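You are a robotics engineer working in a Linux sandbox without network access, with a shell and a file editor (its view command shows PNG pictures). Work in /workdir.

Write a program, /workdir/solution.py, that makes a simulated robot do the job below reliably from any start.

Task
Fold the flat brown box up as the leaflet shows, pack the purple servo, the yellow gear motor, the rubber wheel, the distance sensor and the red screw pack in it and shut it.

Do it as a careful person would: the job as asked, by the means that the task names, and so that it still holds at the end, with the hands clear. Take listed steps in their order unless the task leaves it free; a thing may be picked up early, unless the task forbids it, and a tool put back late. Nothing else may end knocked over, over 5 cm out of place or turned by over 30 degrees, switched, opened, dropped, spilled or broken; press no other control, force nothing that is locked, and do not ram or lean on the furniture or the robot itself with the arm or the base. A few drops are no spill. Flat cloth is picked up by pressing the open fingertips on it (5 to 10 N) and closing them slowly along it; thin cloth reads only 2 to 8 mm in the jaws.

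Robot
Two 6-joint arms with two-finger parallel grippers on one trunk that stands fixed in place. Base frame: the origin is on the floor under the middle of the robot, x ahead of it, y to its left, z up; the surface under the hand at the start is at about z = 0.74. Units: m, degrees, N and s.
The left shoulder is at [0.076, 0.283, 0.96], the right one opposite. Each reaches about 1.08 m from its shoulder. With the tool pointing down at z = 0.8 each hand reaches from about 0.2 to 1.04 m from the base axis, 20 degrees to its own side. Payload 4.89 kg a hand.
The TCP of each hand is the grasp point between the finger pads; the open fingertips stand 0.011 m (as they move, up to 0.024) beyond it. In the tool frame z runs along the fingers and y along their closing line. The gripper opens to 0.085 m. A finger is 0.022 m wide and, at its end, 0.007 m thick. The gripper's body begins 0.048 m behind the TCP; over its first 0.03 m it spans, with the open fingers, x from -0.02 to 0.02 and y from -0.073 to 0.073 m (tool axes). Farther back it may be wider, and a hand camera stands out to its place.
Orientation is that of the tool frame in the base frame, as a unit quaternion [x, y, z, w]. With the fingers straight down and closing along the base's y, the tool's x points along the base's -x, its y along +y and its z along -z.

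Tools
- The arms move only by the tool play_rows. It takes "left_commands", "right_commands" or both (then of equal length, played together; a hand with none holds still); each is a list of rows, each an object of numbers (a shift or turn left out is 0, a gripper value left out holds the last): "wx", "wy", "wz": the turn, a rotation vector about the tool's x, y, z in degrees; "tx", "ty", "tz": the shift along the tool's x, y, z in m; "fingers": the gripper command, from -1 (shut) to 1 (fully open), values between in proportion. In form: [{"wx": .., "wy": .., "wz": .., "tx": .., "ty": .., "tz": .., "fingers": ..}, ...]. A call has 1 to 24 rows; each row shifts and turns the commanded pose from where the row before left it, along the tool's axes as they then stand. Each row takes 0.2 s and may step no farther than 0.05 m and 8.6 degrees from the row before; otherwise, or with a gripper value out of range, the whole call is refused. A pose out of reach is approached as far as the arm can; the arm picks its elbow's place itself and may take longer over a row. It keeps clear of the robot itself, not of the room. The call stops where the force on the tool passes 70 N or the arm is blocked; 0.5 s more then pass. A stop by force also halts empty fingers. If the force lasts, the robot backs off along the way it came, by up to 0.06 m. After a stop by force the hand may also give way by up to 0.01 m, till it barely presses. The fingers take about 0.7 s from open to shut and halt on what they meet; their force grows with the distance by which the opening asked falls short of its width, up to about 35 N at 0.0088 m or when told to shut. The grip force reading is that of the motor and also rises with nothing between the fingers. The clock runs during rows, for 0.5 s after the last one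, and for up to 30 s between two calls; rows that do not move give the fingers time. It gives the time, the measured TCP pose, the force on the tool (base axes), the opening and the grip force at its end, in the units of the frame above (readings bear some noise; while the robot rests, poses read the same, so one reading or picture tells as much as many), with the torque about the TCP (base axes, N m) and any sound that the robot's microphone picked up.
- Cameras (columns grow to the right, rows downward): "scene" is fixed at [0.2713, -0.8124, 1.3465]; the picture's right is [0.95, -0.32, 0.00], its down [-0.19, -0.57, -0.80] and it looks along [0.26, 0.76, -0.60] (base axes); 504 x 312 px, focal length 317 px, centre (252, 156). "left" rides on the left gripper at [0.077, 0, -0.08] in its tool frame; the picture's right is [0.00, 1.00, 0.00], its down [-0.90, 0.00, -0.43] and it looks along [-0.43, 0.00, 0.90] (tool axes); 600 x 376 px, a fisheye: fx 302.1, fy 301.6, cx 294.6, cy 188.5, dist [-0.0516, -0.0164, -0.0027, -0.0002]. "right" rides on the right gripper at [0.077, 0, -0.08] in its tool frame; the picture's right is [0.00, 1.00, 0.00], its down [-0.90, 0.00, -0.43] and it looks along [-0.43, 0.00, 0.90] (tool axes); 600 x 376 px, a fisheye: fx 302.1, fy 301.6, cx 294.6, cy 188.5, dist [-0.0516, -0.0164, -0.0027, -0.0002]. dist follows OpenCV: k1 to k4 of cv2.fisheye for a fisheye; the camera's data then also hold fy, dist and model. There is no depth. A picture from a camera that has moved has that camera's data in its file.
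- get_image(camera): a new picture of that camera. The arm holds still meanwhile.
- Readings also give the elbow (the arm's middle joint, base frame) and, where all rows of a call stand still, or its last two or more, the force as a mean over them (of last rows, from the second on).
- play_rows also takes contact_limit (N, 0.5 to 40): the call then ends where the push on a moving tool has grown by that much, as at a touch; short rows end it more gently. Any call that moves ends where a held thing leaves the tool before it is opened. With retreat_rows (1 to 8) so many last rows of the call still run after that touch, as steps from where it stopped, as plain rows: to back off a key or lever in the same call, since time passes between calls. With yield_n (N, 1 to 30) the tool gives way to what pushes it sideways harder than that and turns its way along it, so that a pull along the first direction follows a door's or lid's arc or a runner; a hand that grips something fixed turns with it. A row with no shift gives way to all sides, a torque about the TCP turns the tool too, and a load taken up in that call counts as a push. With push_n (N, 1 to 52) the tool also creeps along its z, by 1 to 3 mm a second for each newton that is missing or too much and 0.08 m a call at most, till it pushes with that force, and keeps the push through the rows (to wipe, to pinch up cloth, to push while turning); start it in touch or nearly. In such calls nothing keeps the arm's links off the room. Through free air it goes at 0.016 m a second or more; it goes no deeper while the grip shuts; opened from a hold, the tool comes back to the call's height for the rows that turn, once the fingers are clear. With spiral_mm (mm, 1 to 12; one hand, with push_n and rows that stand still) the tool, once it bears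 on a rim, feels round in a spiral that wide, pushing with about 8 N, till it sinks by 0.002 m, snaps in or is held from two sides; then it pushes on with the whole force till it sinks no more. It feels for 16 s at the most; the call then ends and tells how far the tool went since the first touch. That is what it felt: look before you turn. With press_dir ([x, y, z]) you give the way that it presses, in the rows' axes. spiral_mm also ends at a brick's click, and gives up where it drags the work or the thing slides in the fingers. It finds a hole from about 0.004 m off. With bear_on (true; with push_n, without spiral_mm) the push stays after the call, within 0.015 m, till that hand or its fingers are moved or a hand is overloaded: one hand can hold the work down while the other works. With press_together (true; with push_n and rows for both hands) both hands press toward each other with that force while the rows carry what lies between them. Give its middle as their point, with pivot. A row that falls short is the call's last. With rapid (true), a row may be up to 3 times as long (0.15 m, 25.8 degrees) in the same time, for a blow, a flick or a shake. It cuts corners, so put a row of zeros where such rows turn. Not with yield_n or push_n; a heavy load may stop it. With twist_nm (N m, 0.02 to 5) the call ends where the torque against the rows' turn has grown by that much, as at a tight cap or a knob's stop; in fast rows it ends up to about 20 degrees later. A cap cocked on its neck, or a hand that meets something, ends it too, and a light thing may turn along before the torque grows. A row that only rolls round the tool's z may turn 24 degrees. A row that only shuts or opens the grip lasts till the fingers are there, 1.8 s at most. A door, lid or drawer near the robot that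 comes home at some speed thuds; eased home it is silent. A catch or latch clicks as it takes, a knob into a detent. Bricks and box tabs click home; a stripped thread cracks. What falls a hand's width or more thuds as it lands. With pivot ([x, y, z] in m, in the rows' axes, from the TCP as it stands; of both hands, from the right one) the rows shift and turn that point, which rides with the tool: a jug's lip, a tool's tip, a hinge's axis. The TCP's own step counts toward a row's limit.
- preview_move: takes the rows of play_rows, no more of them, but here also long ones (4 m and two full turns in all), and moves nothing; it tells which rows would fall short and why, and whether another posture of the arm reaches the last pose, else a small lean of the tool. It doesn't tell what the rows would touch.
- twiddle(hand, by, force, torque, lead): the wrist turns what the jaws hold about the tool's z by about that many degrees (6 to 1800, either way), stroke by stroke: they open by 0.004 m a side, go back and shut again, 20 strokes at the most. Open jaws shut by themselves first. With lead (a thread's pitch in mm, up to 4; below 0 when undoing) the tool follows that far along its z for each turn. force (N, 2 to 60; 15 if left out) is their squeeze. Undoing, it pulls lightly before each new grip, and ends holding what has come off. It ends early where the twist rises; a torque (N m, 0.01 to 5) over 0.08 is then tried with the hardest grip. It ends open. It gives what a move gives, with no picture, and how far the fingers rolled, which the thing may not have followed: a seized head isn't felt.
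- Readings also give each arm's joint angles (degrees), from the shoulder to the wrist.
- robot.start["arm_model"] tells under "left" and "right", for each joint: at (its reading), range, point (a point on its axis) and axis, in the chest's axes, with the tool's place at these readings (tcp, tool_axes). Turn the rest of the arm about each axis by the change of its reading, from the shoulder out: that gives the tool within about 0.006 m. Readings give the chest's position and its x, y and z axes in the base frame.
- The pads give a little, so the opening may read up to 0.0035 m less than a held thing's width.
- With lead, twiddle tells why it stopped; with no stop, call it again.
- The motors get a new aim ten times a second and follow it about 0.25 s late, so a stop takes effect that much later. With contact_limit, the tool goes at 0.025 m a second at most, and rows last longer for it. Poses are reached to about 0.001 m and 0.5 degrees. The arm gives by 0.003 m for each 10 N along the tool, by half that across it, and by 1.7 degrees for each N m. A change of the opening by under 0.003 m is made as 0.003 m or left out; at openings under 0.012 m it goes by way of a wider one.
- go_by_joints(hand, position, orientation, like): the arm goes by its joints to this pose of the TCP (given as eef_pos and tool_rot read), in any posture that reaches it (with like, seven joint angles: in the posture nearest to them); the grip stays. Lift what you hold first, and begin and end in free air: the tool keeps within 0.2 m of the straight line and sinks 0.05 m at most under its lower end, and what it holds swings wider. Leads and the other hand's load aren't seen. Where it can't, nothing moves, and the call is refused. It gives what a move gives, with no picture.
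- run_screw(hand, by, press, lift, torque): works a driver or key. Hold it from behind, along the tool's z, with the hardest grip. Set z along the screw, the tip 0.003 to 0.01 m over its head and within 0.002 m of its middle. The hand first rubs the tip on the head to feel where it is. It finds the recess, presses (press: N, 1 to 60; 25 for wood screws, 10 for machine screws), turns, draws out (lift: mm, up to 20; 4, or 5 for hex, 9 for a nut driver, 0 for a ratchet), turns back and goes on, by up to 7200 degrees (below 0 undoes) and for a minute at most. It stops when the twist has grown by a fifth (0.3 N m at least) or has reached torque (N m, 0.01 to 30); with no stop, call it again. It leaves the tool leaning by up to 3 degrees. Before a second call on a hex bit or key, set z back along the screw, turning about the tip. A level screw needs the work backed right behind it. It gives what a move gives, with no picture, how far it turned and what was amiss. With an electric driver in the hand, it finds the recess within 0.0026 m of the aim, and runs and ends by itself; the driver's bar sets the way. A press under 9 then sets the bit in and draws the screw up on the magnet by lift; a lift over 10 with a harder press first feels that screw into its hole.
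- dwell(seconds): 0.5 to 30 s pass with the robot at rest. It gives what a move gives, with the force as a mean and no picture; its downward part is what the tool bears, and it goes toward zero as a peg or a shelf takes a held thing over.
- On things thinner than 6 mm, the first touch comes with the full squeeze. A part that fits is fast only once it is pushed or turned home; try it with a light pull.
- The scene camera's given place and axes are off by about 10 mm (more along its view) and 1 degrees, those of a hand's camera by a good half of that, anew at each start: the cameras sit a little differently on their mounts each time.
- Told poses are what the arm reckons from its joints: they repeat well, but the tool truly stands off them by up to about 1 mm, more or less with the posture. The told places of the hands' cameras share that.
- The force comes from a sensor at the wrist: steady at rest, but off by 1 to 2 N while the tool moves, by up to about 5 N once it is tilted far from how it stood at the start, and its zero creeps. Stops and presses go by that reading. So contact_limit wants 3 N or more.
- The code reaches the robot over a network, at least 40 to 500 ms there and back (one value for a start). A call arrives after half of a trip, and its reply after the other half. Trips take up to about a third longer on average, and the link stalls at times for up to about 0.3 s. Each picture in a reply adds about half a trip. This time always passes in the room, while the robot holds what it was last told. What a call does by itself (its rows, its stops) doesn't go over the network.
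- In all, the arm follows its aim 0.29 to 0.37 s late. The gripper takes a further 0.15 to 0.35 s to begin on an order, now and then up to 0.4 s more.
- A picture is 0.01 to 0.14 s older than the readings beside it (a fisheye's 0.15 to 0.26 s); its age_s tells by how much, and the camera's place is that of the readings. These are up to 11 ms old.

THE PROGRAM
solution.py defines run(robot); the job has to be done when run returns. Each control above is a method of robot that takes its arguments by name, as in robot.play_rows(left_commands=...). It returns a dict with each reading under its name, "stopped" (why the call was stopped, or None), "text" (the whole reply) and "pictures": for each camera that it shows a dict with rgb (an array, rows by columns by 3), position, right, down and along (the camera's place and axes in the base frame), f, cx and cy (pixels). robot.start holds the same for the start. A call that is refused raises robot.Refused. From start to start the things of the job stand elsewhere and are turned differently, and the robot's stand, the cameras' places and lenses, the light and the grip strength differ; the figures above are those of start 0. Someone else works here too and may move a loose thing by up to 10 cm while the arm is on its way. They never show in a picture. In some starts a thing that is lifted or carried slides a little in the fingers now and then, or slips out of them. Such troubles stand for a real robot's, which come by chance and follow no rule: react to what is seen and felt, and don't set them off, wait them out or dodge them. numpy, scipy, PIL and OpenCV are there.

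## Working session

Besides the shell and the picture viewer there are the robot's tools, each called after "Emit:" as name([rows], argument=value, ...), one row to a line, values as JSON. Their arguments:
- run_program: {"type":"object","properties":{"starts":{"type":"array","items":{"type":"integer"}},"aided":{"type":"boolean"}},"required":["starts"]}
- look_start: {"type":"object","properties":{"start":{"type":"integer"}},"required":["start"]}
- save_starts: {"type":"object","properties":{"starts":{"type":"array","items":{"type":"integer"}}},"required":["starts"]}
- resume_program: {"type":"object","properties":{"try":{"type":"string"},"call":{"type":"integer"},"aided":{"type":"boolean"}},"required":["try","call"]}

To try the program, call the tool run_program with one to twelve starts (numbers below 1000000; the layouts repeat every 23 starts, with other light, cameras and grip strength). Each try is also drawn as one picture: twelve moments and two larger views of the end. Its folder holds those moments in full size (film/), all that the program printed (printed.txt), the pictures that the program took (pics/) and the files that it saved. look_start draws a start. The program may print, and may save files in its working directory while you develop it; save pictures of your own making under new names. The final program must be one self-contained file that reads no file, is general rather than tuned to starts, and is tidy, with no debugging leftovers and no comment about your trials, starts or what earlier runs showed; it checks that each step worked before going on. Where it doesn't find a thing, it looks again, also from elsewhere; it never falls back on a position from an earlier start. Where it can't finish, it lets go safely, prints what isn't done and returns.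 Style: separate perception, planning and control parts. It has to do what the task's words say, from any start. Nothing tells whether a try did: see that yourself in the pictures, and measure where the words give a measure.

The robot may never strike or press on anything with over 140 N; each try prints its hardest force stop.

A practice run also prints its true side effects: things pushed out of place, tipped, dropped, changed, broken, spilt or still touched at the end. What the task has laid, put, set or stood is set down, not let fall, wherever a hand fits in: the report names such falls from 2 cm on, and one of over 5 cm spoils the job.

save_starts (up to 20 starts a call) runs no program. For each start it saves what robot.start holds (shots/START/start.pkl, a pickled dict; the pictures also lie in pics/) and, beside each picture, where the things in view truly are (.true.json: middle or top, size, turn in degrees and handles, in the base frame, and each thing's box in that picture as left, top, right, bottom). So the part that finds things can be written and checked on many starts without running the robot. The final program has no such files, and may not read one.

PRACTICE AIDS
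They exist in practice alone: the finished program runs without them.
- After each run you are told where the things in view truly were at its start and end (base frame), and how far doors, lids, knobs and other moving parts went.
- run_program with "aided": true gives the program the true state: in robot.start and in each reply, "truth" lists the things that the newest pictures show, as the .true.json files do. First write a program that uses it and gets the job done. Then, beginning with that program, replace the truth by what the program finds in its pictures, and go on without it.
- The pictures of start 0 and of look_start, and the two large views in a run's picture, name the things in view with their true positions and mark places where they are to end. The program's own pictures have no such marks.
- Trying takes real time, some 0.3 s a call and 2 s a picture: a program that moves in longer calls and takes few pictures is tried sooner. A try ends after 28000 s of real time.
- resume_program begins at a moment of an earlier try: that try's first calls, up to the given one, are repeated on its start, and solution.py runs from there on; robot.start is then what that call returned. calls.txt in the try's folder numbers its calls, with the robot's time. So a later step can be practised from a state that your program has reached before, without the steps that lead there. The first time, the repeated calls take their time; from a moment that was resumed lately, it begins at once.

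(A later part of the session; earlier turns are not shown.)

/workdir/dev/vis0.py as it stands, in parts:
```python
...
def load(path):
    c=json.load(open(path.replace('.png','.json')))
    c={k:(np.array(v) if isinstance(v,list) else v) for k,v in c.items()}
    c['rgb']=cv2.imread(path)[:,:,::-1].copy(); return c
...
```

```bash
cd /workdir/dev; cat src/s7_job.py; cat stub.py trace.py mk2.sh m_truth.py
```

```text
# ------------------------------------------------------------------- the job

TRIES = 4
HOLD_FORCE = 45
LOCKED_WALL = 12.0  # most that the front wall measures across once its tabs are home


class Job:
    """The steps of the job, each tried again until it is seen to have worked."""

    def __init__(self, robot):
        chest = np.array(robot.start["chest position"]) * 1000
        arms = {hand: Arm(robot.start["arm_model"][hand], chest, side) for hand, side in zip(HANDS, (1, -1))}
        self.scene = Scene()
        self.eyes = Eyes(robot, arms, self.scene)
        self.planner = Planner(arms, self.scene)
        self.hands = Hands(robot)

    # Moves that all steps share

    def go(self, targets, step=40.0):
        poses = {hand: self.hands.aim[hand] for hand in HANDS}
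        gaps = {hand: self.hands.gap(hand) for hand in HANDS}
        for hand, way in self.planner.arrange(poses, gaps, targets):
            self.hands.travel(hand, way, step)

    def legs(self, stroke):
        return [[self.scene.box.frame.pose(pose) for pose in leg] for leg in stroke.legs]

    def ready(self, strokes):
        """Brings each hand over its stroke, the others aside; tells whether the box is still where it was."""
        before = self.scene.box.frame
        self.go({**PARK, **{hand: raised(self.legs(stroke)[0][0], TABLE + HOVER) for hand, stroke in strokes.items()}})
        for hand, stroke in strokes.items():
            if abs(self.hands.gap(hand) - stroke.gap) > 2:
                self.hands.set_gap(hand, stroke.gap)
        self.eyes.watch_box()
        return before.apart(self.scene.box.frame, 200) < 12

    def let_go(self):
        """Frees both hands from whatever they are doing, the working one before the one that holds."""
        for hand in sorted(HANDS, key=lambda hand: self.hands.force(hand)[2]):
            if self.hands.trail[hand] and 3 < self.hands.gap(hand) < 70:
                self.hands.set_gap(hand, self.hands.gap(hand) + 15)
            self.hands.back_out(hand)

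    def persist(self, step):
        """Runs a step until it reports success, looking afresh after any trouble."""
        reason = "it did not hold"
        for attempt in range(TRIES):
            try:
                if step(attempt):
                    return
            except Trouble as trouble:
                reason = str(trouble)
                self.let_go()
                self.look_round()
        raise Trouble(reason)

    # Finding things

    def look_from(self, poses):
        """Takes pictures from those of the poses that a hand can get to."""
        views = []
        for targets in poses:
            try:
                self.go(targets)
            except Trouble:
                continue
            views += self.eyes.views(targets)
        return views

    def survey(self):
        for hand in HANDS:
            self.hands.travel(hand, [raised(self.hands.aim[hand], TABLE + 330)])
            self.hands.set_gap(hand, 0)
        views = self.eyes.views(["scene"])
        for poses in overviews():
            views += self.look_from(poses)
            if self.eyes.find_blank(views) and self.eyes.find_leaflet(views):
                break
        if self.scene.box is None:
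            raise Trouble("the flat box is not to be seen")
        views += self.look_from(self.planner.close_views())
        self.eyes.calibrate(views)
        self.eyes.find_table(views)
        self.eyes.find_parts(views)

    def look_round(self, names=PARTS):
        """Looks for the box and the parts anew, from high up and then from elsewhere."""
        views = self.eyes.views(["scene"])
        for poses in overviews():
            views += self.look_from(poses)
            self.eyes.find_box(views)
            if self.eyes.find_parts(views) >= set(names):
                break

    # Folding

    def plan(self, task):
        """Brings the hands to a task, after dragging the box elsewhere if it is cramped where it is."""
        for _ in range(TRIES):
            cost, hand, stroke, aid = self.planner.pair(task, self.scene.box)
            drag = self.planner.relocation(task, cost)
            if drag:
                self.drag(*drag)
            elif hand is None:
                raise Trouble("the arms have no room for it")
            elif self.ready({hand: stroke, other(hand): aid}):
                return hand, stroke, aid
        raise Trouble("the box does not stay in place")

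    def drag(self, hand, stroke, shift):
        if self.ready({hand: stroke}):
            (entry,), way = self.legs(stroke)
            self.hands.descend(hand, entry)
            if self.hands.set_gap(hand, 0) < 1:
                raise Trouble("the wall is not in the jaws")
            self.hands.trace(hand, way, limit=15)
            self.scene.box = Box(self.scene.box.frame.moved(*shift), self.scene.box.angles)
            self.hands.set_gap(hand, stroke.gap)
            self.hands.rise(hand)
            self.eyes.watch_box()

    def fold(self, make_task, work):
        """One hand holds the card down while the other works; a retry folds a little farther."""
        def step(attempt):
            task = make_task(5 * attempt)
            hand, stroke, aid = self.plan(task)
            self.hands.descend(other(hand), self.legs(aid)[0][0])
            self.hands.bear_down(other(hand), HOLD_FORCE)
            self.hands.descend(hand, self.legs(stroke)[0][0])
            work(hand, self.legs(stroke), task)
            self.hands.rise(hand)
            self.hands.rise(other(hand))
            return self.check(task)

        self.persist(step)

    def check(self, task):
        self.eyes.watch_box({name: usual for name, (_, usual) in task.outcome.items()})
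        return all(self.scene.box.angles[name] >= least for name, (least, _) in task.outcome.items())

    def push(self, hand, legs, _task):
        for leg in legs[1:]:
            self.hands.trace(hand, leg, 10.0, None)

    def lift_edge(self, hand, entry, arc):
        """An edge that slips off the fingertip stays a little raised, so the next pass gets under it."""
        for _ in range(TRIES):
            self.hands.trace(hand, entry, limit=8)
            self.hands.skim(hand)
            if self.hands.lever(hand, arc):
                return
            self.hands.travel(hand, [raised(entry[0], arc[-1].p[2])], 20.0)
        raise Trouble("the edge slips off the fingertip")

    def crease(self, hand, legs, task):
        entry, arc = legs[:2]
        if all(self.scene.box.angles[name] < 25 for name in task.outcome):
            self.lift_edge(hand, entry, arc)
        else:
            self.hands.trace(hand, entry[:1] + arc[1:])
        self.push(hand, legs[1:], task)

    def lock(self, hand, legs, _task):
        for pose, (_, _, gap, _) in zip(legs[1], STRADDLE[1:]):
            self.hands.squeeze_along(hand, pose, gap)
        across = self.hands.set_gap(hand, 0)
        self.hands.set_gap(hand, 30)
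        if not 6 < across < LOCKED_WALL:
            raise Trouble("the inner wall did not go home")
        self.scene.box = self.scene.box.folded({name: 90.0 for name in PANELS if name.endswith(
            ("side", "front ear", "front wall", "wall top", "inner wall"))})

    def fold_sides(self):
        def side(name):
            return lambda more: crease_task(name, 53.5, 42, 172 + more, (76, 82), (0, 25, -25, 55, -55))

        for name in sorted(("far side", "near side"), key=lambda n: self.planner.pair(side(n)(0), self.scene.box)[0]):
            self.fold(side(name), self.crease)

    def fold_ears(self, end, over, outcome):
        for name in (f"far {end} ear", f"near {end} ear"):
            self.fold(lambda more: ear_task(name, self.scene.box, over + more, outcome), self.push)

    def turn_ears_in(self):
        self.fold_ears("front", 145, (55, 75))
        self.fold_ears("back", 110, (30, 52))

    def fold_front(self):
        self.fold(lambda _: curl_task(), self.crease)
        self.fold(lambda more: crease_task("front wall", 55, 41, 92 + more, (35, 48), clear=42), self.crease)
        self.fold(lambda _: lock_task(), self.lock)

    def fold_back(self):
        """The back ears must stand square, or they block the back wall; the side walls can bear that only now."""
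        self.fold_ears("back", 172, (82, 88))
        for name in ("far wing", "near wing"):
            self.fold(lambda more: crease_task(name, 43.5, 33, 176 + more, (84, 91), (0, 20, 40)), self.crease)
        self.fold(lambda more: crease_task("flap", 45.3, 34, 102 + more, (40, 51)), self.crease)
        self.fold(lambda _: lid_task(), self.push)
        self.fold(lambda _: back_wall_task(), self.push)

    # Packing

    def pick(self, name):
        """Takes a part; tells the hand, the grasp and where in the box the part is to go."""
        for _ in range(TRIES):
            if name not in self.scene.parts:
                raise Trouble(f"the {name} is not to be seen")
            frame = self.scene.parts[name]
            _, hand, grasp, slot = self.planner.transfer(name, self.scene.box)
            if hand is None:
                raise Trouble(f"no hand has room to take the {name}")
            self.go({**PARK, hand: raised(frame.pose(grasp.legs[0][0]), TABLE + HOVER)})
            self.hands.set_gap(hand, grasp.gap)
            self.eyes.watch_part(name, hand)
            if name in self.scene.parts and frame.apart(self.scene.parts[name], 30) < 15:
                self.hands.descend(hand, self.scene.parts[name].pose(grasp.legs[0][0]))
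                if self.hands.set_gap(hand, 0) < 8:
                    raise Trouble(f"the {name} is not in the jaws")
                del self.scene.parts[name]
                return hand, grasp, slot
        raise Trouble(f"the {name} does not stay in place")

    def place(self, name, hand, grasp, slot):
        width = self.hands.gap(hand)
        self.hands.rise(hand, CARRY)
        frame = self.scene.box.frame.moved(*slot)
        target = frame.pose(grasp.legs[0][0])
        self.go({hand: raised(target, TABLE + CARRY)}, 25.0)
        if self.hands.gap(hand) < width / 2:
            raise Trouble(f"the {name} slipped out")
        self.hands.trail[hand] = [self.hands.aim[hand], target]
        if self.hands.follow(hand, [raised(target, target.p[2] + 5)], 4.0, 6):
            self.hands.shift(hand, -6.5 * Z, 1.2, 5)
        self.hands.set_gap(hand, self.hands.gap(hand) + 9)
        self.scene.parts[name] = frame
        self.hands.rise(hand)
        self.eyes.watch_part(name, hand)

    def pack(self, name):
        def step(_):
            if not self.scene.is_packed(name):
                self.place(name, *self.pick(name))
            return self.scene.is_packed(name)

        self.persist(step)

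    # Shutting

    def shut(self):
        def step(_):
            task = shut_task()
            hand, stroke, aid = self.plan(task)
            for mover, legs in ((other(hand), self.legs(aid)), (hand, self.legs(stroke))):
                self.hands.descend(mover, legs[0][0])
                self.hands.trace(mover, legs[1], limit=25)
            self.hands.trace(other(hand), self.legs(aid)[2])
            self.eyes.watch_box({"back wall": 90, "lid": 59})
            self.hands.trace(hand, self.legs(stroke)[1][-1:])
            for tuck, lower in zip(self.legs(aid)[3:], self.legs(stroke)[2:]):
                self.hands.trace(other(hand), tuck, 5.0, 25)
                self.hands.trace(hand, lower, 3.0, 25)
            self.hands.shift(hand, 15 * Z, 4.0)
            for mover in HANDS:
                self.hands.rise(mover, 2 * HOVER)
            self.scene.box = self.scene.box.folded({"flap": 90.0})
            return self.check(task)

        self.persist(step)

    def run(self):
        steps = [("find the things", self.survey), ("fold the sides", self.fold_sides),
                 ("turn the ears in", self.turn_ears_in), ("lock the front wall", self.fold_front),
                 ("fold the wings, the flap and the back wall", self.fold_back),
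                 *((f"pack the {name}", functools.partial(self.pack, name)) for name in PARTS),
                 ("shut the lid", self.shut)]
        for done, (_, step) in enumerate(steps):
            try:
                step()
            except Trouble as trouble:
                print(f"Not done, as {trouble}: " + "; ".join(label for label, _ in steps[done:]))
                break
        else:
            print("The box is folded, packed and shut.")
        try:
            self.let_go()
            self.go(PARK)
        except Trouble as trouble:
            print(f"The hands are not parked, as {trouble}.")


def run(robot):
    Job(robot).run()
# dev: truth-fed eyes
def short(n):
    n = n[15:].replace('left', 'far').replace('right', 'near').replace('lid wing', 'wing').replace('lid flap', 'flap')
    return n
def leaflet_block(F):
    return Block(F.point([0, -96.5 + 67.4, 132.5]), F.R @ turn(X, 63), np.array([210, 148.5, 2.]))
def truth_frame(T):
    P, Q = [], []
    for n, t in T.items():
        if n == 'flat brown box': P.append((0, 0)); Q.append(t['centre'][:2])
        if short(n) in ('far side', 'near side', 'front wall', 'back wall'): P.append(PANELS[short(n)].hinge); Q.append(t['pivot'][:2])
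    if 'flat brown box' not in T: return None
    yaw = T['flat brown box']['yaw']; P = np.array(P, float); Q = np.array(Q) * 1000
    f = lambda x: np.r_[(P @ turn(Z, x[2])[:2, :2].T + x[:2] - Q).ravel(), wrap(x[2] + 180 - yaw)]
    x = least_squares(f, [*Q[0], yaw - 180]).x
    return Frame(x[0], x[1], wrap(x[2]))
def truth_angles(T):
    A = {short(n): t['now'] for n, t in T.items() if n.startswith('flat') and 'now' in t}
    f, l, F = T.get('flat brown box lid flap'), T.get('flat brown box lid'), truth_frame(T)
    if f and F and f.get('seen', 0) > (l or {}).get('seen', -1):
        w = T.get('flat brown box back wall'); fresh = w and w.get('seen', 0) >= f.get('seen', 0) - 3
        def res(x):
            B = Box(F).folded({'back wall': x[0], 'lid': x[1]})
            return np.r_[B.points('flap', [0, -302.7, 1.5]) - np.array(f['pivot']) * 1000, (1 if fresh else .01) * (x[0] - A.get('back wall', 0))]
        A['back wall'], A['lid'] = least_squares(res, [A.get('back wall', 0), 30]).x
    return A
def truth_part(t): return Frame(t['centre'][0] * 1000, t['centre'][1] * 1000, t['yaw'], t['foot_top_z'][0] * 1000 - TABLE)
class TruthEyes:
    def __init__(s, robot, arms, scene): s.robot = robot; s.scene = scene; s.T = {}
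    def views(s, cams):
        for c in cams:
            r = s.robot.get_image(camera=c); s.T.update({t['name']: t for t in r['truth']})
        return []
    def find_box(s, v=None):
        s.scene.box = Box(truth_frame(s.T), {**(s.scene.box.angles if s.scene.box else dict.fromkeys(PANELS, 0.)), **truth_angles(s.T)}); return True
    find_blank = find_box
    def find_leaflet(s, v):
        t = s.T.get('box leaflet')
        if t: s.scene.leaflet = leaflet_block(truth_part(t))
        return bool(t)
    def calibrate(s, v): pass
    def find_table(s, v):
        from scipy.spatial import Delaunay
        b = s.scene.box; P = [b.points(n, rim(n))[:, :2] for n in PANELS] + [np.array([t['centre'][:2]]) * 1000 for n, t in s.T.items() if n in PARTS or n == 'box leaflet']
        D = Delaunay(np.concatenate(P)); s.scene.on_table = lambda p: D.find_simplex(p[:, :2]) >= 0
    def find_parts(s, v):
        s.scene.parts.update({n: truth_part(s.T[n]) for n in PARTS if n in s.T}); return set(s.scene.parts)
    def watch_box(s, expected=None):
        s.views(('scene', 'left', 'right')); s.find_box()
    def watch_part(s, name, hand):
        s.views((hand,)); s.scene.parts[name] = truth_part(s.T[name])
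# dev: recording and logging
import pickle, time, traceback
np.set_printoptions(suppress=True, linewidth=200, precision=1)
def f0(v): return ','.join(f'{u:.0f}' for u in v)
def f1(v): return ','.join(f'{u:.1f}' for u in v)
def ab(n): return ''.join(w[0] for w in n.split())
class Recorder:
    def __init__(s, robot): s.r = robot; s.start = {'arm_model': ARM_MODEL, **robot.start}; s.Refused = robot.Refused; s.n = 0; s.log = []; s.label = ''; s.T = {}; s.t = 0; s.job = None
    def play_rows(s, **kw):
        s.n += 1; r = s.r.play_rows(**kw); s.t = r['t']
        h = 'left' if 'left_commands' in kw else 'right'; b = s.job.scene.box
        F = b.frame if b else Frame(0, 0, 0); x = [l[:260] for l in r['text'].split('\n') if not l.startswith(('t:', 'left', 'right', 'chest', 'stops so', 'truth'))]
        line = f"  {s.n} {h[0]} {len(kw[h + '_commands'])}r{'P' if 'push_n' in kw else ''} {f1(F.local(tip_pose(r, h).p))} F {f0(np.array(r[h + '_force']) @ F.R)} g{r[h + '_finger_gap'] * 1000:.1f} {' '.join(x)}"
        s.lines.append(line)
        if r["stopped"]: print(line[:60], r["stopped"][:70])
        return r
    def get_image(s, camera):
        s.n += 1; r = s.r.get_image(camera=camera); [t.update(seen=s.n) for t in r.get('truth', [])]; s.T.update({t['name']: t for t in r.get('truth', [])})
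        s.log.append(dict(n=s.n, camera=camera, label=s.label, reply={**r, 'pictures': {c: {k: v for k, v in p.items() if k != 'rgb'} for c, p in r['pictures'].items()}}))
        return r
    def note(s, text, loud=True):
        s.lines.append(text)
        if loud: print(text)
def wrap_method(cls, name, after):
    old = getattr(cls, name)
    def new(self, *a, **k):
        r = old(self, *a, **k); after(self, r, *a, **k); return r
    setattr(cls, name, new)
def instrument(R):
    def plan(job, r, task):
        R.label = ab(list(task.outcome)[-1]); h, st, aid = r; e = aid.legs[0][0]
        R.note(f" plan {R.label} {h[0]} at {f0(st.legs[0][0].p)} z{f1(st.legs[0][0].R[:, 2])} aid {f0(e.p[:2])} z{f1(e.R[:, 2])}", False)
    wrap_method(Job, 'plan', plan)
    def check(job, ok, task):
        b = job.scene.box; A = truth_angles(R.T); F = truth_frame(R.T)
        e = f" e{f1([*F.local(b.frame.origin)[:2], wrap(b.frame.angle - F.angle)])}" if F and Eyes is not TruthEyes else ''
        R.note(f"#{R.n} {R.t:.0f}s {'' if ok else 'BAD '}" + ' '.join(f"{ab(n)}={b.angles[n]:.0f}" + (f"/{A[n]:.0f}" if n in A and e else '') for n in task.outcome) + e + ('' if e else f" @{f0(b.frame.origin[:2])},{b.frame.angle:.1f}"))
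    wrap_method(Job, 'check', check)
    wrap_method(Job, 'drag', lambda job, r, hand, st, shift: R.note(f"#{R.n} drag {hand} {shift}"))
    def place(job, r, name, hand, grasp, slot):
        F = truth_frame(R.T) or job.scene.box.frame; t = R.T.get(name)
        R.note(f"#{R.n} {R.t:.0f}s {name.split()[-1]} {hand[0]} " + (f"off {f0(F.local(np.array(t['centre']) * 1000)[:2] - slot[:2])} z{t['foot_top_z'][0] * 1000 - TABLE:.0f} yaw {wrap(t['yaw'] - F.angle - slot[2]):.0f} tilt {t['tilt']}" if t else ''))
    wrap_method(Job, 'place', place)
    wrap_method(Hands, 'lever', lambda H, ok, *a: ok or R.note(f'#{R.n} slip'))
    old = Trouble.__init__
    Trouble.__init__ = lambda s, *a: (old(s, *a), R.note(f"#{R.n} TROUBLE {a[0]}"))[0]
def traced(robot, main):
    R = Recorder(robot); R.lines = []; instrument(R); R.job = job = Job(R); t0 = time.time()
    try: main(job, R)
    except Exception: print(traceback.format_exc()[-900:])
    finally:
        print(f'calls {R.n} sim {R.t:.0f}s real {time.time() - t0:.0f}s cpu {time.process_time():.0f}s')
        open('log.txt', 'w').write('\n'.join(R.lines)); pickle.dump(R.log, open('rec.pkl', 'wb'))
def init_truth(job, R):
    e = TruthEyes(R, None, job.scene); e.T.update(PRIOR); R.T.update(PRIOR); e.views(('scene', 'left', 'right')); e.find_box(); e.find_leaflet(0); e.find_table(0); e.find_parts(0)
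    if Eyes is TruthEyes: job.eyes = e
def show(job, R, h, tag='', keys=None, cam='scene'):
    R.get_image(camera=cam); A = truth_angles(R.T); F = job.scene.box.frame
    print(tag, f1(F.local(job.hands.pose(h).p)), 'F', f0(job.hands.force(h) @ F.R), f"g{job.hands.gap(h):.1f}/{job.hands.reading[h + '_grasp_force']:.0f}N", *[f'{ab(n)}={v:.0f}' for n, v in A.items() if not keys or ab(n) in keys.split()])
# usage: mk2.sh main.py   (dev build with recorder)
cd /workdir/dev; touch src/s3_perception.py; cat src/s1*.py src/s2*.py src/s3*.py src/s4*.py src/s5*.py src/s6*.py src/s7*.py model0.py stub.py prior_t.py trace.py $1 > ../solution.py; python3 -m py_compile ../solution.py
Eyes = TruthEyes
def run(robot): traced(robot, lambda job, R: job.run())
```

```bash
cd /workdir/dev; ls ../runs/054_start42 ../runs/054_start42/pics | head -30; ls ../shots/0 ../shots/0/pics; nproc; free -g
```

```text
../runs/054_start42:
calls.txt
film
film.png
log.txt
pics
printed.txt
rec.pkl
solution.py

../runs/054_start42/pics:
000_left.json
000_left.png
000_right.json
000_right.png
000_scene.json
000_scene.png
006_scene.json
006_scene.png
009_left.json
009_left.png
010_right.json
010_right.png
014_left.json
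014_left.png
015_right.json
015_right.png
019_left.json
019_left.png
020_right.json
../shots/0:
pics
start.pkl

../shots/0/pics:
000_left.json
000_left.png
000_left.true.json
000_right.json
000_right.png
000_right.true.json
000_scene.json
000_scene.png
000_scene.true.json
2
               total        used        free      shared  buff/cache   available
Mem:               3           0           3           0           0           3
Swap:              0           0           0
```

View /workdir/start0/pics/000_scene.png

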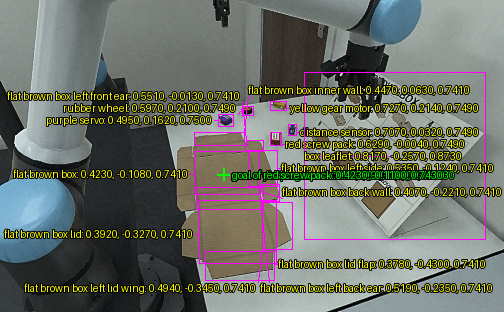

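```bash
cd /workdir/dev; cat mont.py; cat vis0.py | head -60; python3 - <<'E'
import pickle,glob
L=pickle.load(open('../runs/054_start42/rec.pkl','rb'))
P=sorted(glob.glob('../runs/054_start42/pics/*.png'))[3:]
print(len(L),len(P))
print([(l['n'],l['camera'][0],l['label']) for l in L])
print(L[1]['reply'].keys()); print(L[1]['reply']['pictures']); print(L[1]['reply']['text'][:300])
for t in L[0]['reply']['truth']: print({k:v for k,v in t.items() if k not in('box',)})
E
```

```text
import sys
from PIL import Image, ImageDraw
def mont(files, out, cols=3, scale=1.0, rot=False):
    ims=[Image.open(f).convert('RGB') for f in files]
    if rot: ims=[i.rotate(180) for i in ims]
    ims=[i.resize((int(i.width*scale),int(i.height*scale)),Image.LANCZOS) for i in ims]
    w=max(i.width for i in ims);h=max(i.height for i in ims)
    W=Image.new('RGB',(w*min(cols,len(ims)),h*((len(ims)+cols-1)//cols)))
    for k,i in enumerate(ims):
        W.paste(i,((k%cols)*w,(k//cols)*h)); ImageDraw.Draw(W).text(((k%cols)*w+3,(k//cols)*h+3),files[k].split('/')[-1],fill=(255,255,0))
    W.save(out)
if __name__=='__main__':
    mont(sys.argv[4:], '/tmp/m.png', int(sys.argv[1]), float(sys.argv[2]), sys.argv[3]=='r')
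import numpy as np, cv2, json, math
def load(path):
    c=json.load(open(path.replace('.png','.json')))
    c={k:(np.array(v) if isinstance(v,list) else v) for k,v in c.items()}
    c['rgb']=cv2.imread(path)[:,:,::-1].copy(); return c
def project(c,P):
    d=np.asarray(P,float)-c['position']
    x=d@c['right'];y=d@c['down'];z=d@c['along']
    if 'dist' in c:
        r=np.hypot(x,y)+1e-12; th=np.arctan2(r,z); k=c['dist']; t2=th*th
        td=th*(1+t2*(k[0]+t2*(k[1]+t2*(k[2]+t2*k[3]))))
        td=np.where(th>1.3,10,td)
        return np.stack([c['f']*td*x/r+c['cx'],c['fy']*td*y/r+c['cy']],-1)
    z=np.maximum(z,1e-3)
    return np.stack([c['f']*x/z+c['cx'],c['f']*y/z+c['cy']],-1)
def rectify(c,org,th,ar,br,z,res):
    # image: columns = b, rows = a
    a=np.arange(ar[0],ar[1],res);b=np.arange(br[0],br[1],res)
    B,A=np.meshgrid(b,a);t=math.radians(th)
    P=np.stack([org[0]+A*math.cos(t)-B*math.sin(t),org[1]+A*math.sin(t)+B*math.cos(t),np.full_like(A,z)],-1)
    uv=project(c,P).astype(np.float32)
    return cv2.remap(c['rgb'],uv[...,0],uv[...,1],cv2.INTER_CUBIC)
155 155
[(5, 's', ''), (8, 'l', ''), (9, 'r', ''), (12, 'l', ''), (13, 'r', ''), (16, 'l', ''), (17, 'r', ''), (19, 'l', ''), (20, 'r', ''), (22, 'l', ''), (23, 'r', ''), (26, 'l', ''), (27, 'r', ''), (30, 'l', ''), (31, 'r', ''), (33, 'l', ''), (34, 'r', ''), (37, 's', ''), (38, 'l', ''), (39, 'r', ''), (55, 's', 'ns'), (56, 'l', 'ns'), (57, 'r', 'ns'), (61, 's', 'ns'), (62, 'l', 'ns'), (63, 'r', 'ns'), (70, 's', 'ns'), (71, 'l', 'ns'), (72, 'r', 'ns'), (76, 's', 'ns'), (77, 'l', 'ns'), (78, 'r', 'ns'), (100, 's', 'fs'), (101, 'l', 'fs'), (102, 'r', 'fs'), (105, 's', 'fs'), (106, 'l', 'fs'), (107, 'r', 'fs'), (118, 's', 'ffe'), (119, 'l', 'ffe'), (120, 'r', 'ffe'), (123, 's', 'ffe'), (124, 'l', 'ffe'), (125, 'r',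 'ffe'), (136, 's', 'nfe'), (137, 'l', 'nfe'), (138, 'r', 'nfe'), (141, 's', 'nfe'), (142, 'l', 'nfe'), (143, 'r', 'nfe'), (154, 's', 'fbe'), (155, 'l', 'fbe'), (156, 'r', 'fbe'), (159, 's', 'fbe'), (160, 'l', 'fbe'), (161, 'r', 'fbe'), (173, 's', 'nbe'), (174, 'l', 'nbe'), (175, 'r', 'nbe'), (178, 's', 'nbe'), (179, 'l', 'nbe'), (180, 'r', 'nbe'), (202, 's', 'wt'), (203, 'l', 'wt'), (204, 'r', 'wt'), (207, 's', 'wt'), (208, 'l', 'wt'), (209, 'r', 'wt'), (225, 's', 'fw'), (226, 'l', 'fw'), (227, 'r', 'fw'), (231, 's', 'fw'), (232, 'l', 'fw'), (233, 'r', 'fw'), (256, 's', 'fw'), (259, 'l', 'fw'), (260, 'r', 'fw'), (263, 'l', 'fw'), (264, 'r', 'fw'), (268, 's', 'fw'), (269, 'l', 'fw'), (270, 'r', 'fw'), (292, 's', 'fw'), (293, 'l', 'fw'), (294, 'r', 'fw'), (298, 's', 'fw'), (299, 'l', 'fw'), (300, 'r', 'fw'), (311, 's', 'fbe'), (312, 'l', 'fbe'), (313, 'r', 'fbe'), (316, 's', 'fbe'), (317, 'l', 'fbe'), (318, 'r', 'fbe'), (329, 's', 'nbe'), (330, 'l', 'nbe'), (331, 'r', 'nbe'), (334, 's', 'nbe'), (335, 'l', 'nbe'), (336, 'r', 'nbe'), (352, 's', 'fw'), (353, 'l', 'fw'), (354, 'r', 'fw'), (358, 's', 'fw'), (359, 'l', 'fw'), (360, 'r', 'fw'), (367, 's', 'fw'), (368, 'l', 'fw'), (369, 'r', 'fw'), (373, 's', 'fw'), (374, 'l', 'fw'), (375, 'r', 'fw'), (378, 's', 'fw'), (379, 'l', 'fw'), (380, 'r', 'fw'), (396, 's', 'nw'), (397, 'l', 'nw'), (398, 'r', 'nw'), (401, 's', 'nw'), (402, 'l', 'nw'), (403, 'r', 'nw'), (419, 's', 'f'), (420, 'l', 'f'), (421, 'r', 'f'), (425, 's', 'f'), (426, 'l', 'f'), (427, 'r', 'f'), (439, 's', 'l'), (440, 'l', 'l'), (441, 'r', 'l'), (445, 's', 'l'), (446, 'l', 'l'), (447, 'r', 'l'), (460, 's', 'l'), (461, 'l', 'l'), (462, 'r', 'l'), (466, 'l', 'l'), (476, 'l', 'l'), (481, 'r', 'l'), (492, 'r', 'l'), (496, 'l', 'l'), (507, 'l', 'l'), (511, 'l', 'l'), (521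, 'l', 'l'), (524, 'l', 'l'), (535, 'l', 'l'), (540, 's', 'l'), (541, 'l', 'l'), (542, 'r', 'l'), (551, 's', 'l'), (552, 'l', 'l'), (553, 'r', 'l'), (562, 's', 'l'), (563, 'l', 'l'), (564, 'r', 'l')]
dict_keys(['stopped', 'text', 'taken', 'truth', 'pictures'])
{'left': {'position': array([0.3435, 0.2009, 1.1742]), 'right': array([ 0.0021,  1.    , -0.001 ]), 'down': array([ 0.9027, -0.0015,  0.4303]), 'along': array([ 0.4303, -0.0017, -0.9027]), 'f': 302.1, 'cx': 294.6, 'cy': 188.5, 'fy': 301.6, 'dist': array([-0.0516, -0.0164, -0.0027, -0.0002]), 'model': 'fisheye', 'age_s': 0.222}}
taken
{'name': 'flat brown box', 'centre': [0.395, -0.163, 0.741], 'size': [0.173, 0.173, 0.003], 'yaw': 166.0, 'tilt': 0, 'foot_top_z': [0.74, 0.743], 'seen': 5}
{'name': 'purple servo', 'centre': [0.494, 0.146, 0.75], 'size': [0.054, 0.042, 0.02], 'yaw': 19.0, 'tilt': 0, 'foot_top_z': [0.74, 0.76], 'seen': 5}
{'name': 'flat brown box inside', 'top': [0.395, -0.164, 0.743], 'size': [0.146, 0.136], 'yaw': 166.0, 'seen': 5}
{'name': 'yellow gear motor', 'centre': [0.368, 0.157, 0.749], 'size': [0.065, 0.036, 0.019], 'yaw': -20.0, 'tilt': 0, 'foot_top_z': [0.74, 0.759], 'seen': 5}
{'name': 'rubber wheel', 'centre': [0.646, 0.122, 0.749], 'size': [0.041, 0.041, 0.018], 'yaw': -114.0, 'tilt': 0, 'foot_top_z': [0.74, 0.758], 'seen': 5}
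{'name': 'distance sensor', 'centre': [0.566, 0.162, 0.749], 'size': [0.046, 0.022, 0.018], 'yaw': 142.0, 'tilt': 0, 'foot_top_z': [0.74, 0.758], 'seen': 5}
{'name': 'red screw pack', 'centre': [0.5, 0.071, 0.749], 'size': [0.052, 0.034, 0.018], 'yaw': -171.0, 'tilt': 0, 'foot_top_z': [0.74, 0.758], 'seen': 5}
{'name': 'box leaflet', 'centre': [0.637, -0.346, 0.873], 'size': [0.42, 0.193, 0.265], 'yaw': -95.0, 'tilt': 0, 'foot_top_z': [0.74, 1.005], 'seen': 5}
{'name': 'flat brown box left side', 'centre': [0.505, -0.189, 0.741], 'moves': 'turns', 'axis': [-0.23, -0.97, 0.0], 'pivot': [0.48, -0.183, 0.741], 'now': -0.0, 'shut_open': [90.0, 0.0], 'seen': 5}
{'name': 'flat brown box left back ear', 'centre': [0.479, -0.299, 0.741], 'handles': [[0.463, -0.318, 0.741]], 'moves': 'turns', 'axis': [-0.97, 0.23, 0.0], 'pivot': [0.487, -0.27, 0.741], 'now': 0.0, 'shut_open': [90.0, 0.0], 'seen': 5}
{'name': 'flat brown box left front ear', 'centre': [0.532, -0.08, 0.741], 'handles': [[0.527, -0.055, 0.741]], 'moves': 'turns', 'axis': [0.97, -0.23, 0.0], 'pivot': [0.525, -0.109, 0.741], 'now': -0.0, 'shut_open': [90.0, 0.0], 'seen': 5}
{'name': 'flat brown box back wall', 'centre': [0.369, -0.273, 0.741], 'moves': 'turns', 'axis': [-0.97, 0.23, 0.0], 'pivot': [0.375, -0.247, 0.741], 'now': -0.0, 'shut_open': [90.0, 0.0], 'seen': 5}
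{'name': 'flat brown box front wall', 'centre': [0.422, -0.053, 0.741], 'moves': 'turns', 'axis': [0.97, -0.23, 0.0], 'pivot': [0.416, -0.079, 0.741], 'now': -0.0, 'shut_open': [90.0, 0.0], 'seen': 5}
{'name': 'flat brown box left lid wing', 'centre': [0.443, -0.405, 0.741], 'handles': [[0.456, -0.421, 0.741]], 'moves': 'turns', 'axis': [-0.23, -0.97, 0.0], 'pivot': [0.423, -0.397, 0.741], 'now': 0.0, 'shut_open': [90.0, 0.0], 'seen': 5}
{'name': 'flat brown box wall top', 'centre': [0.429, -0.024, 0.741], 'moves': 'turns', 'axis': [0.97, -0.23, 0.0], 'pivot': [0.428, -0.027, 0.741], 'now': -0.0, 'shut_open': [90.0, 0.0], 'seen': 5}
{'name': 'flat brown box inner wall', 'centre': [0.436, 0.005, 0.741], 'handles': [[0.44, 0.023, 0.741]], 'moves': 'turns', 'axis': [0.97, -0.23, 0.0], 'pivot': [0.43, -0.02, 0.741], 'now': -0.0, 'shut_open': [90.0, 0.0], 'seen': 5}
```

```bash
cd /workdir/dev; python3 mont.py 3 1 n $(ls ../runs/054_start42/pics/*.png | sed -n '4,15p')
```

```text
(no output)
```

View /tmp/m.png

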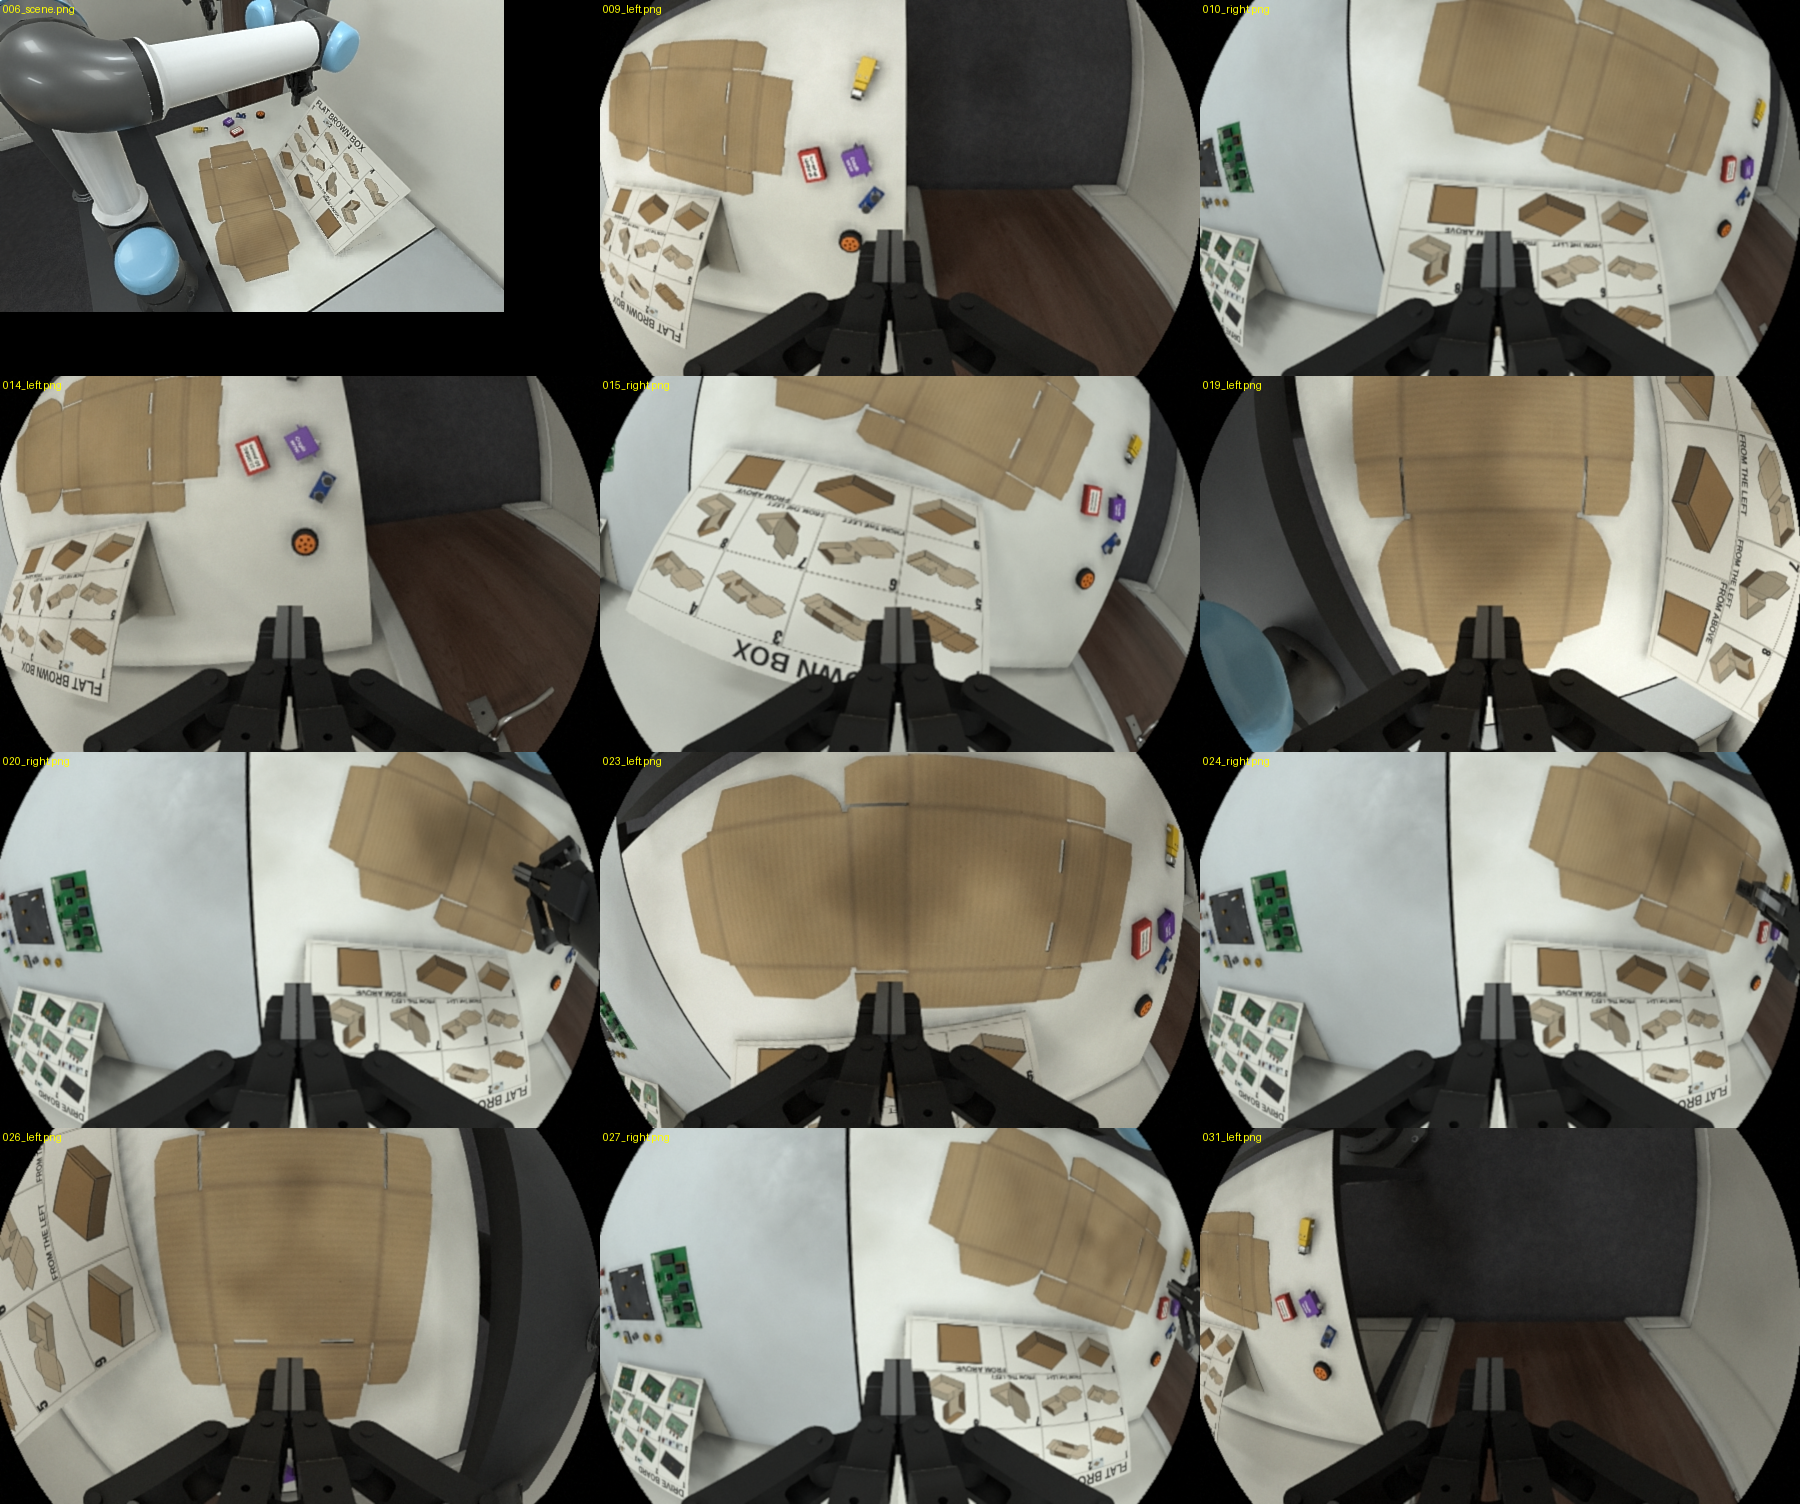

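```bash
cd /workdir/dev; P=../runs/054_start42/pics; python3 mont.py 3 1 n $P/{101,102,103,119,120,121,174,175,176,312,313,314}_*.png
```

```text
Traceback (most recent call last):
  File "/workdir/dev/mont.py", line 13, in <module>
    mont(sys.argv[4:], '/tmp/m.png', int(sys.argv[1]), float(sys.argv[2]), sys.argv[3]=='r')
    ~~~~^^^^^^^^^^^^^^^^^^^^^^^^^^^^^^^^^^^^^^^^^^^^^^^^^^^^^^^^^^^^^^^^^^^^^^^^^^^^^^^^^^^^
  File "/workdir/dev/mont.py", line 4, in mont
    ims=[Image.open(f).convert('RGB') for f in files]
         ~~~~~~~~~~^^^
FileNotFoundError: [Errno 2] No such file or directory: '../runs/054_start42/pics/101_*.png'
```

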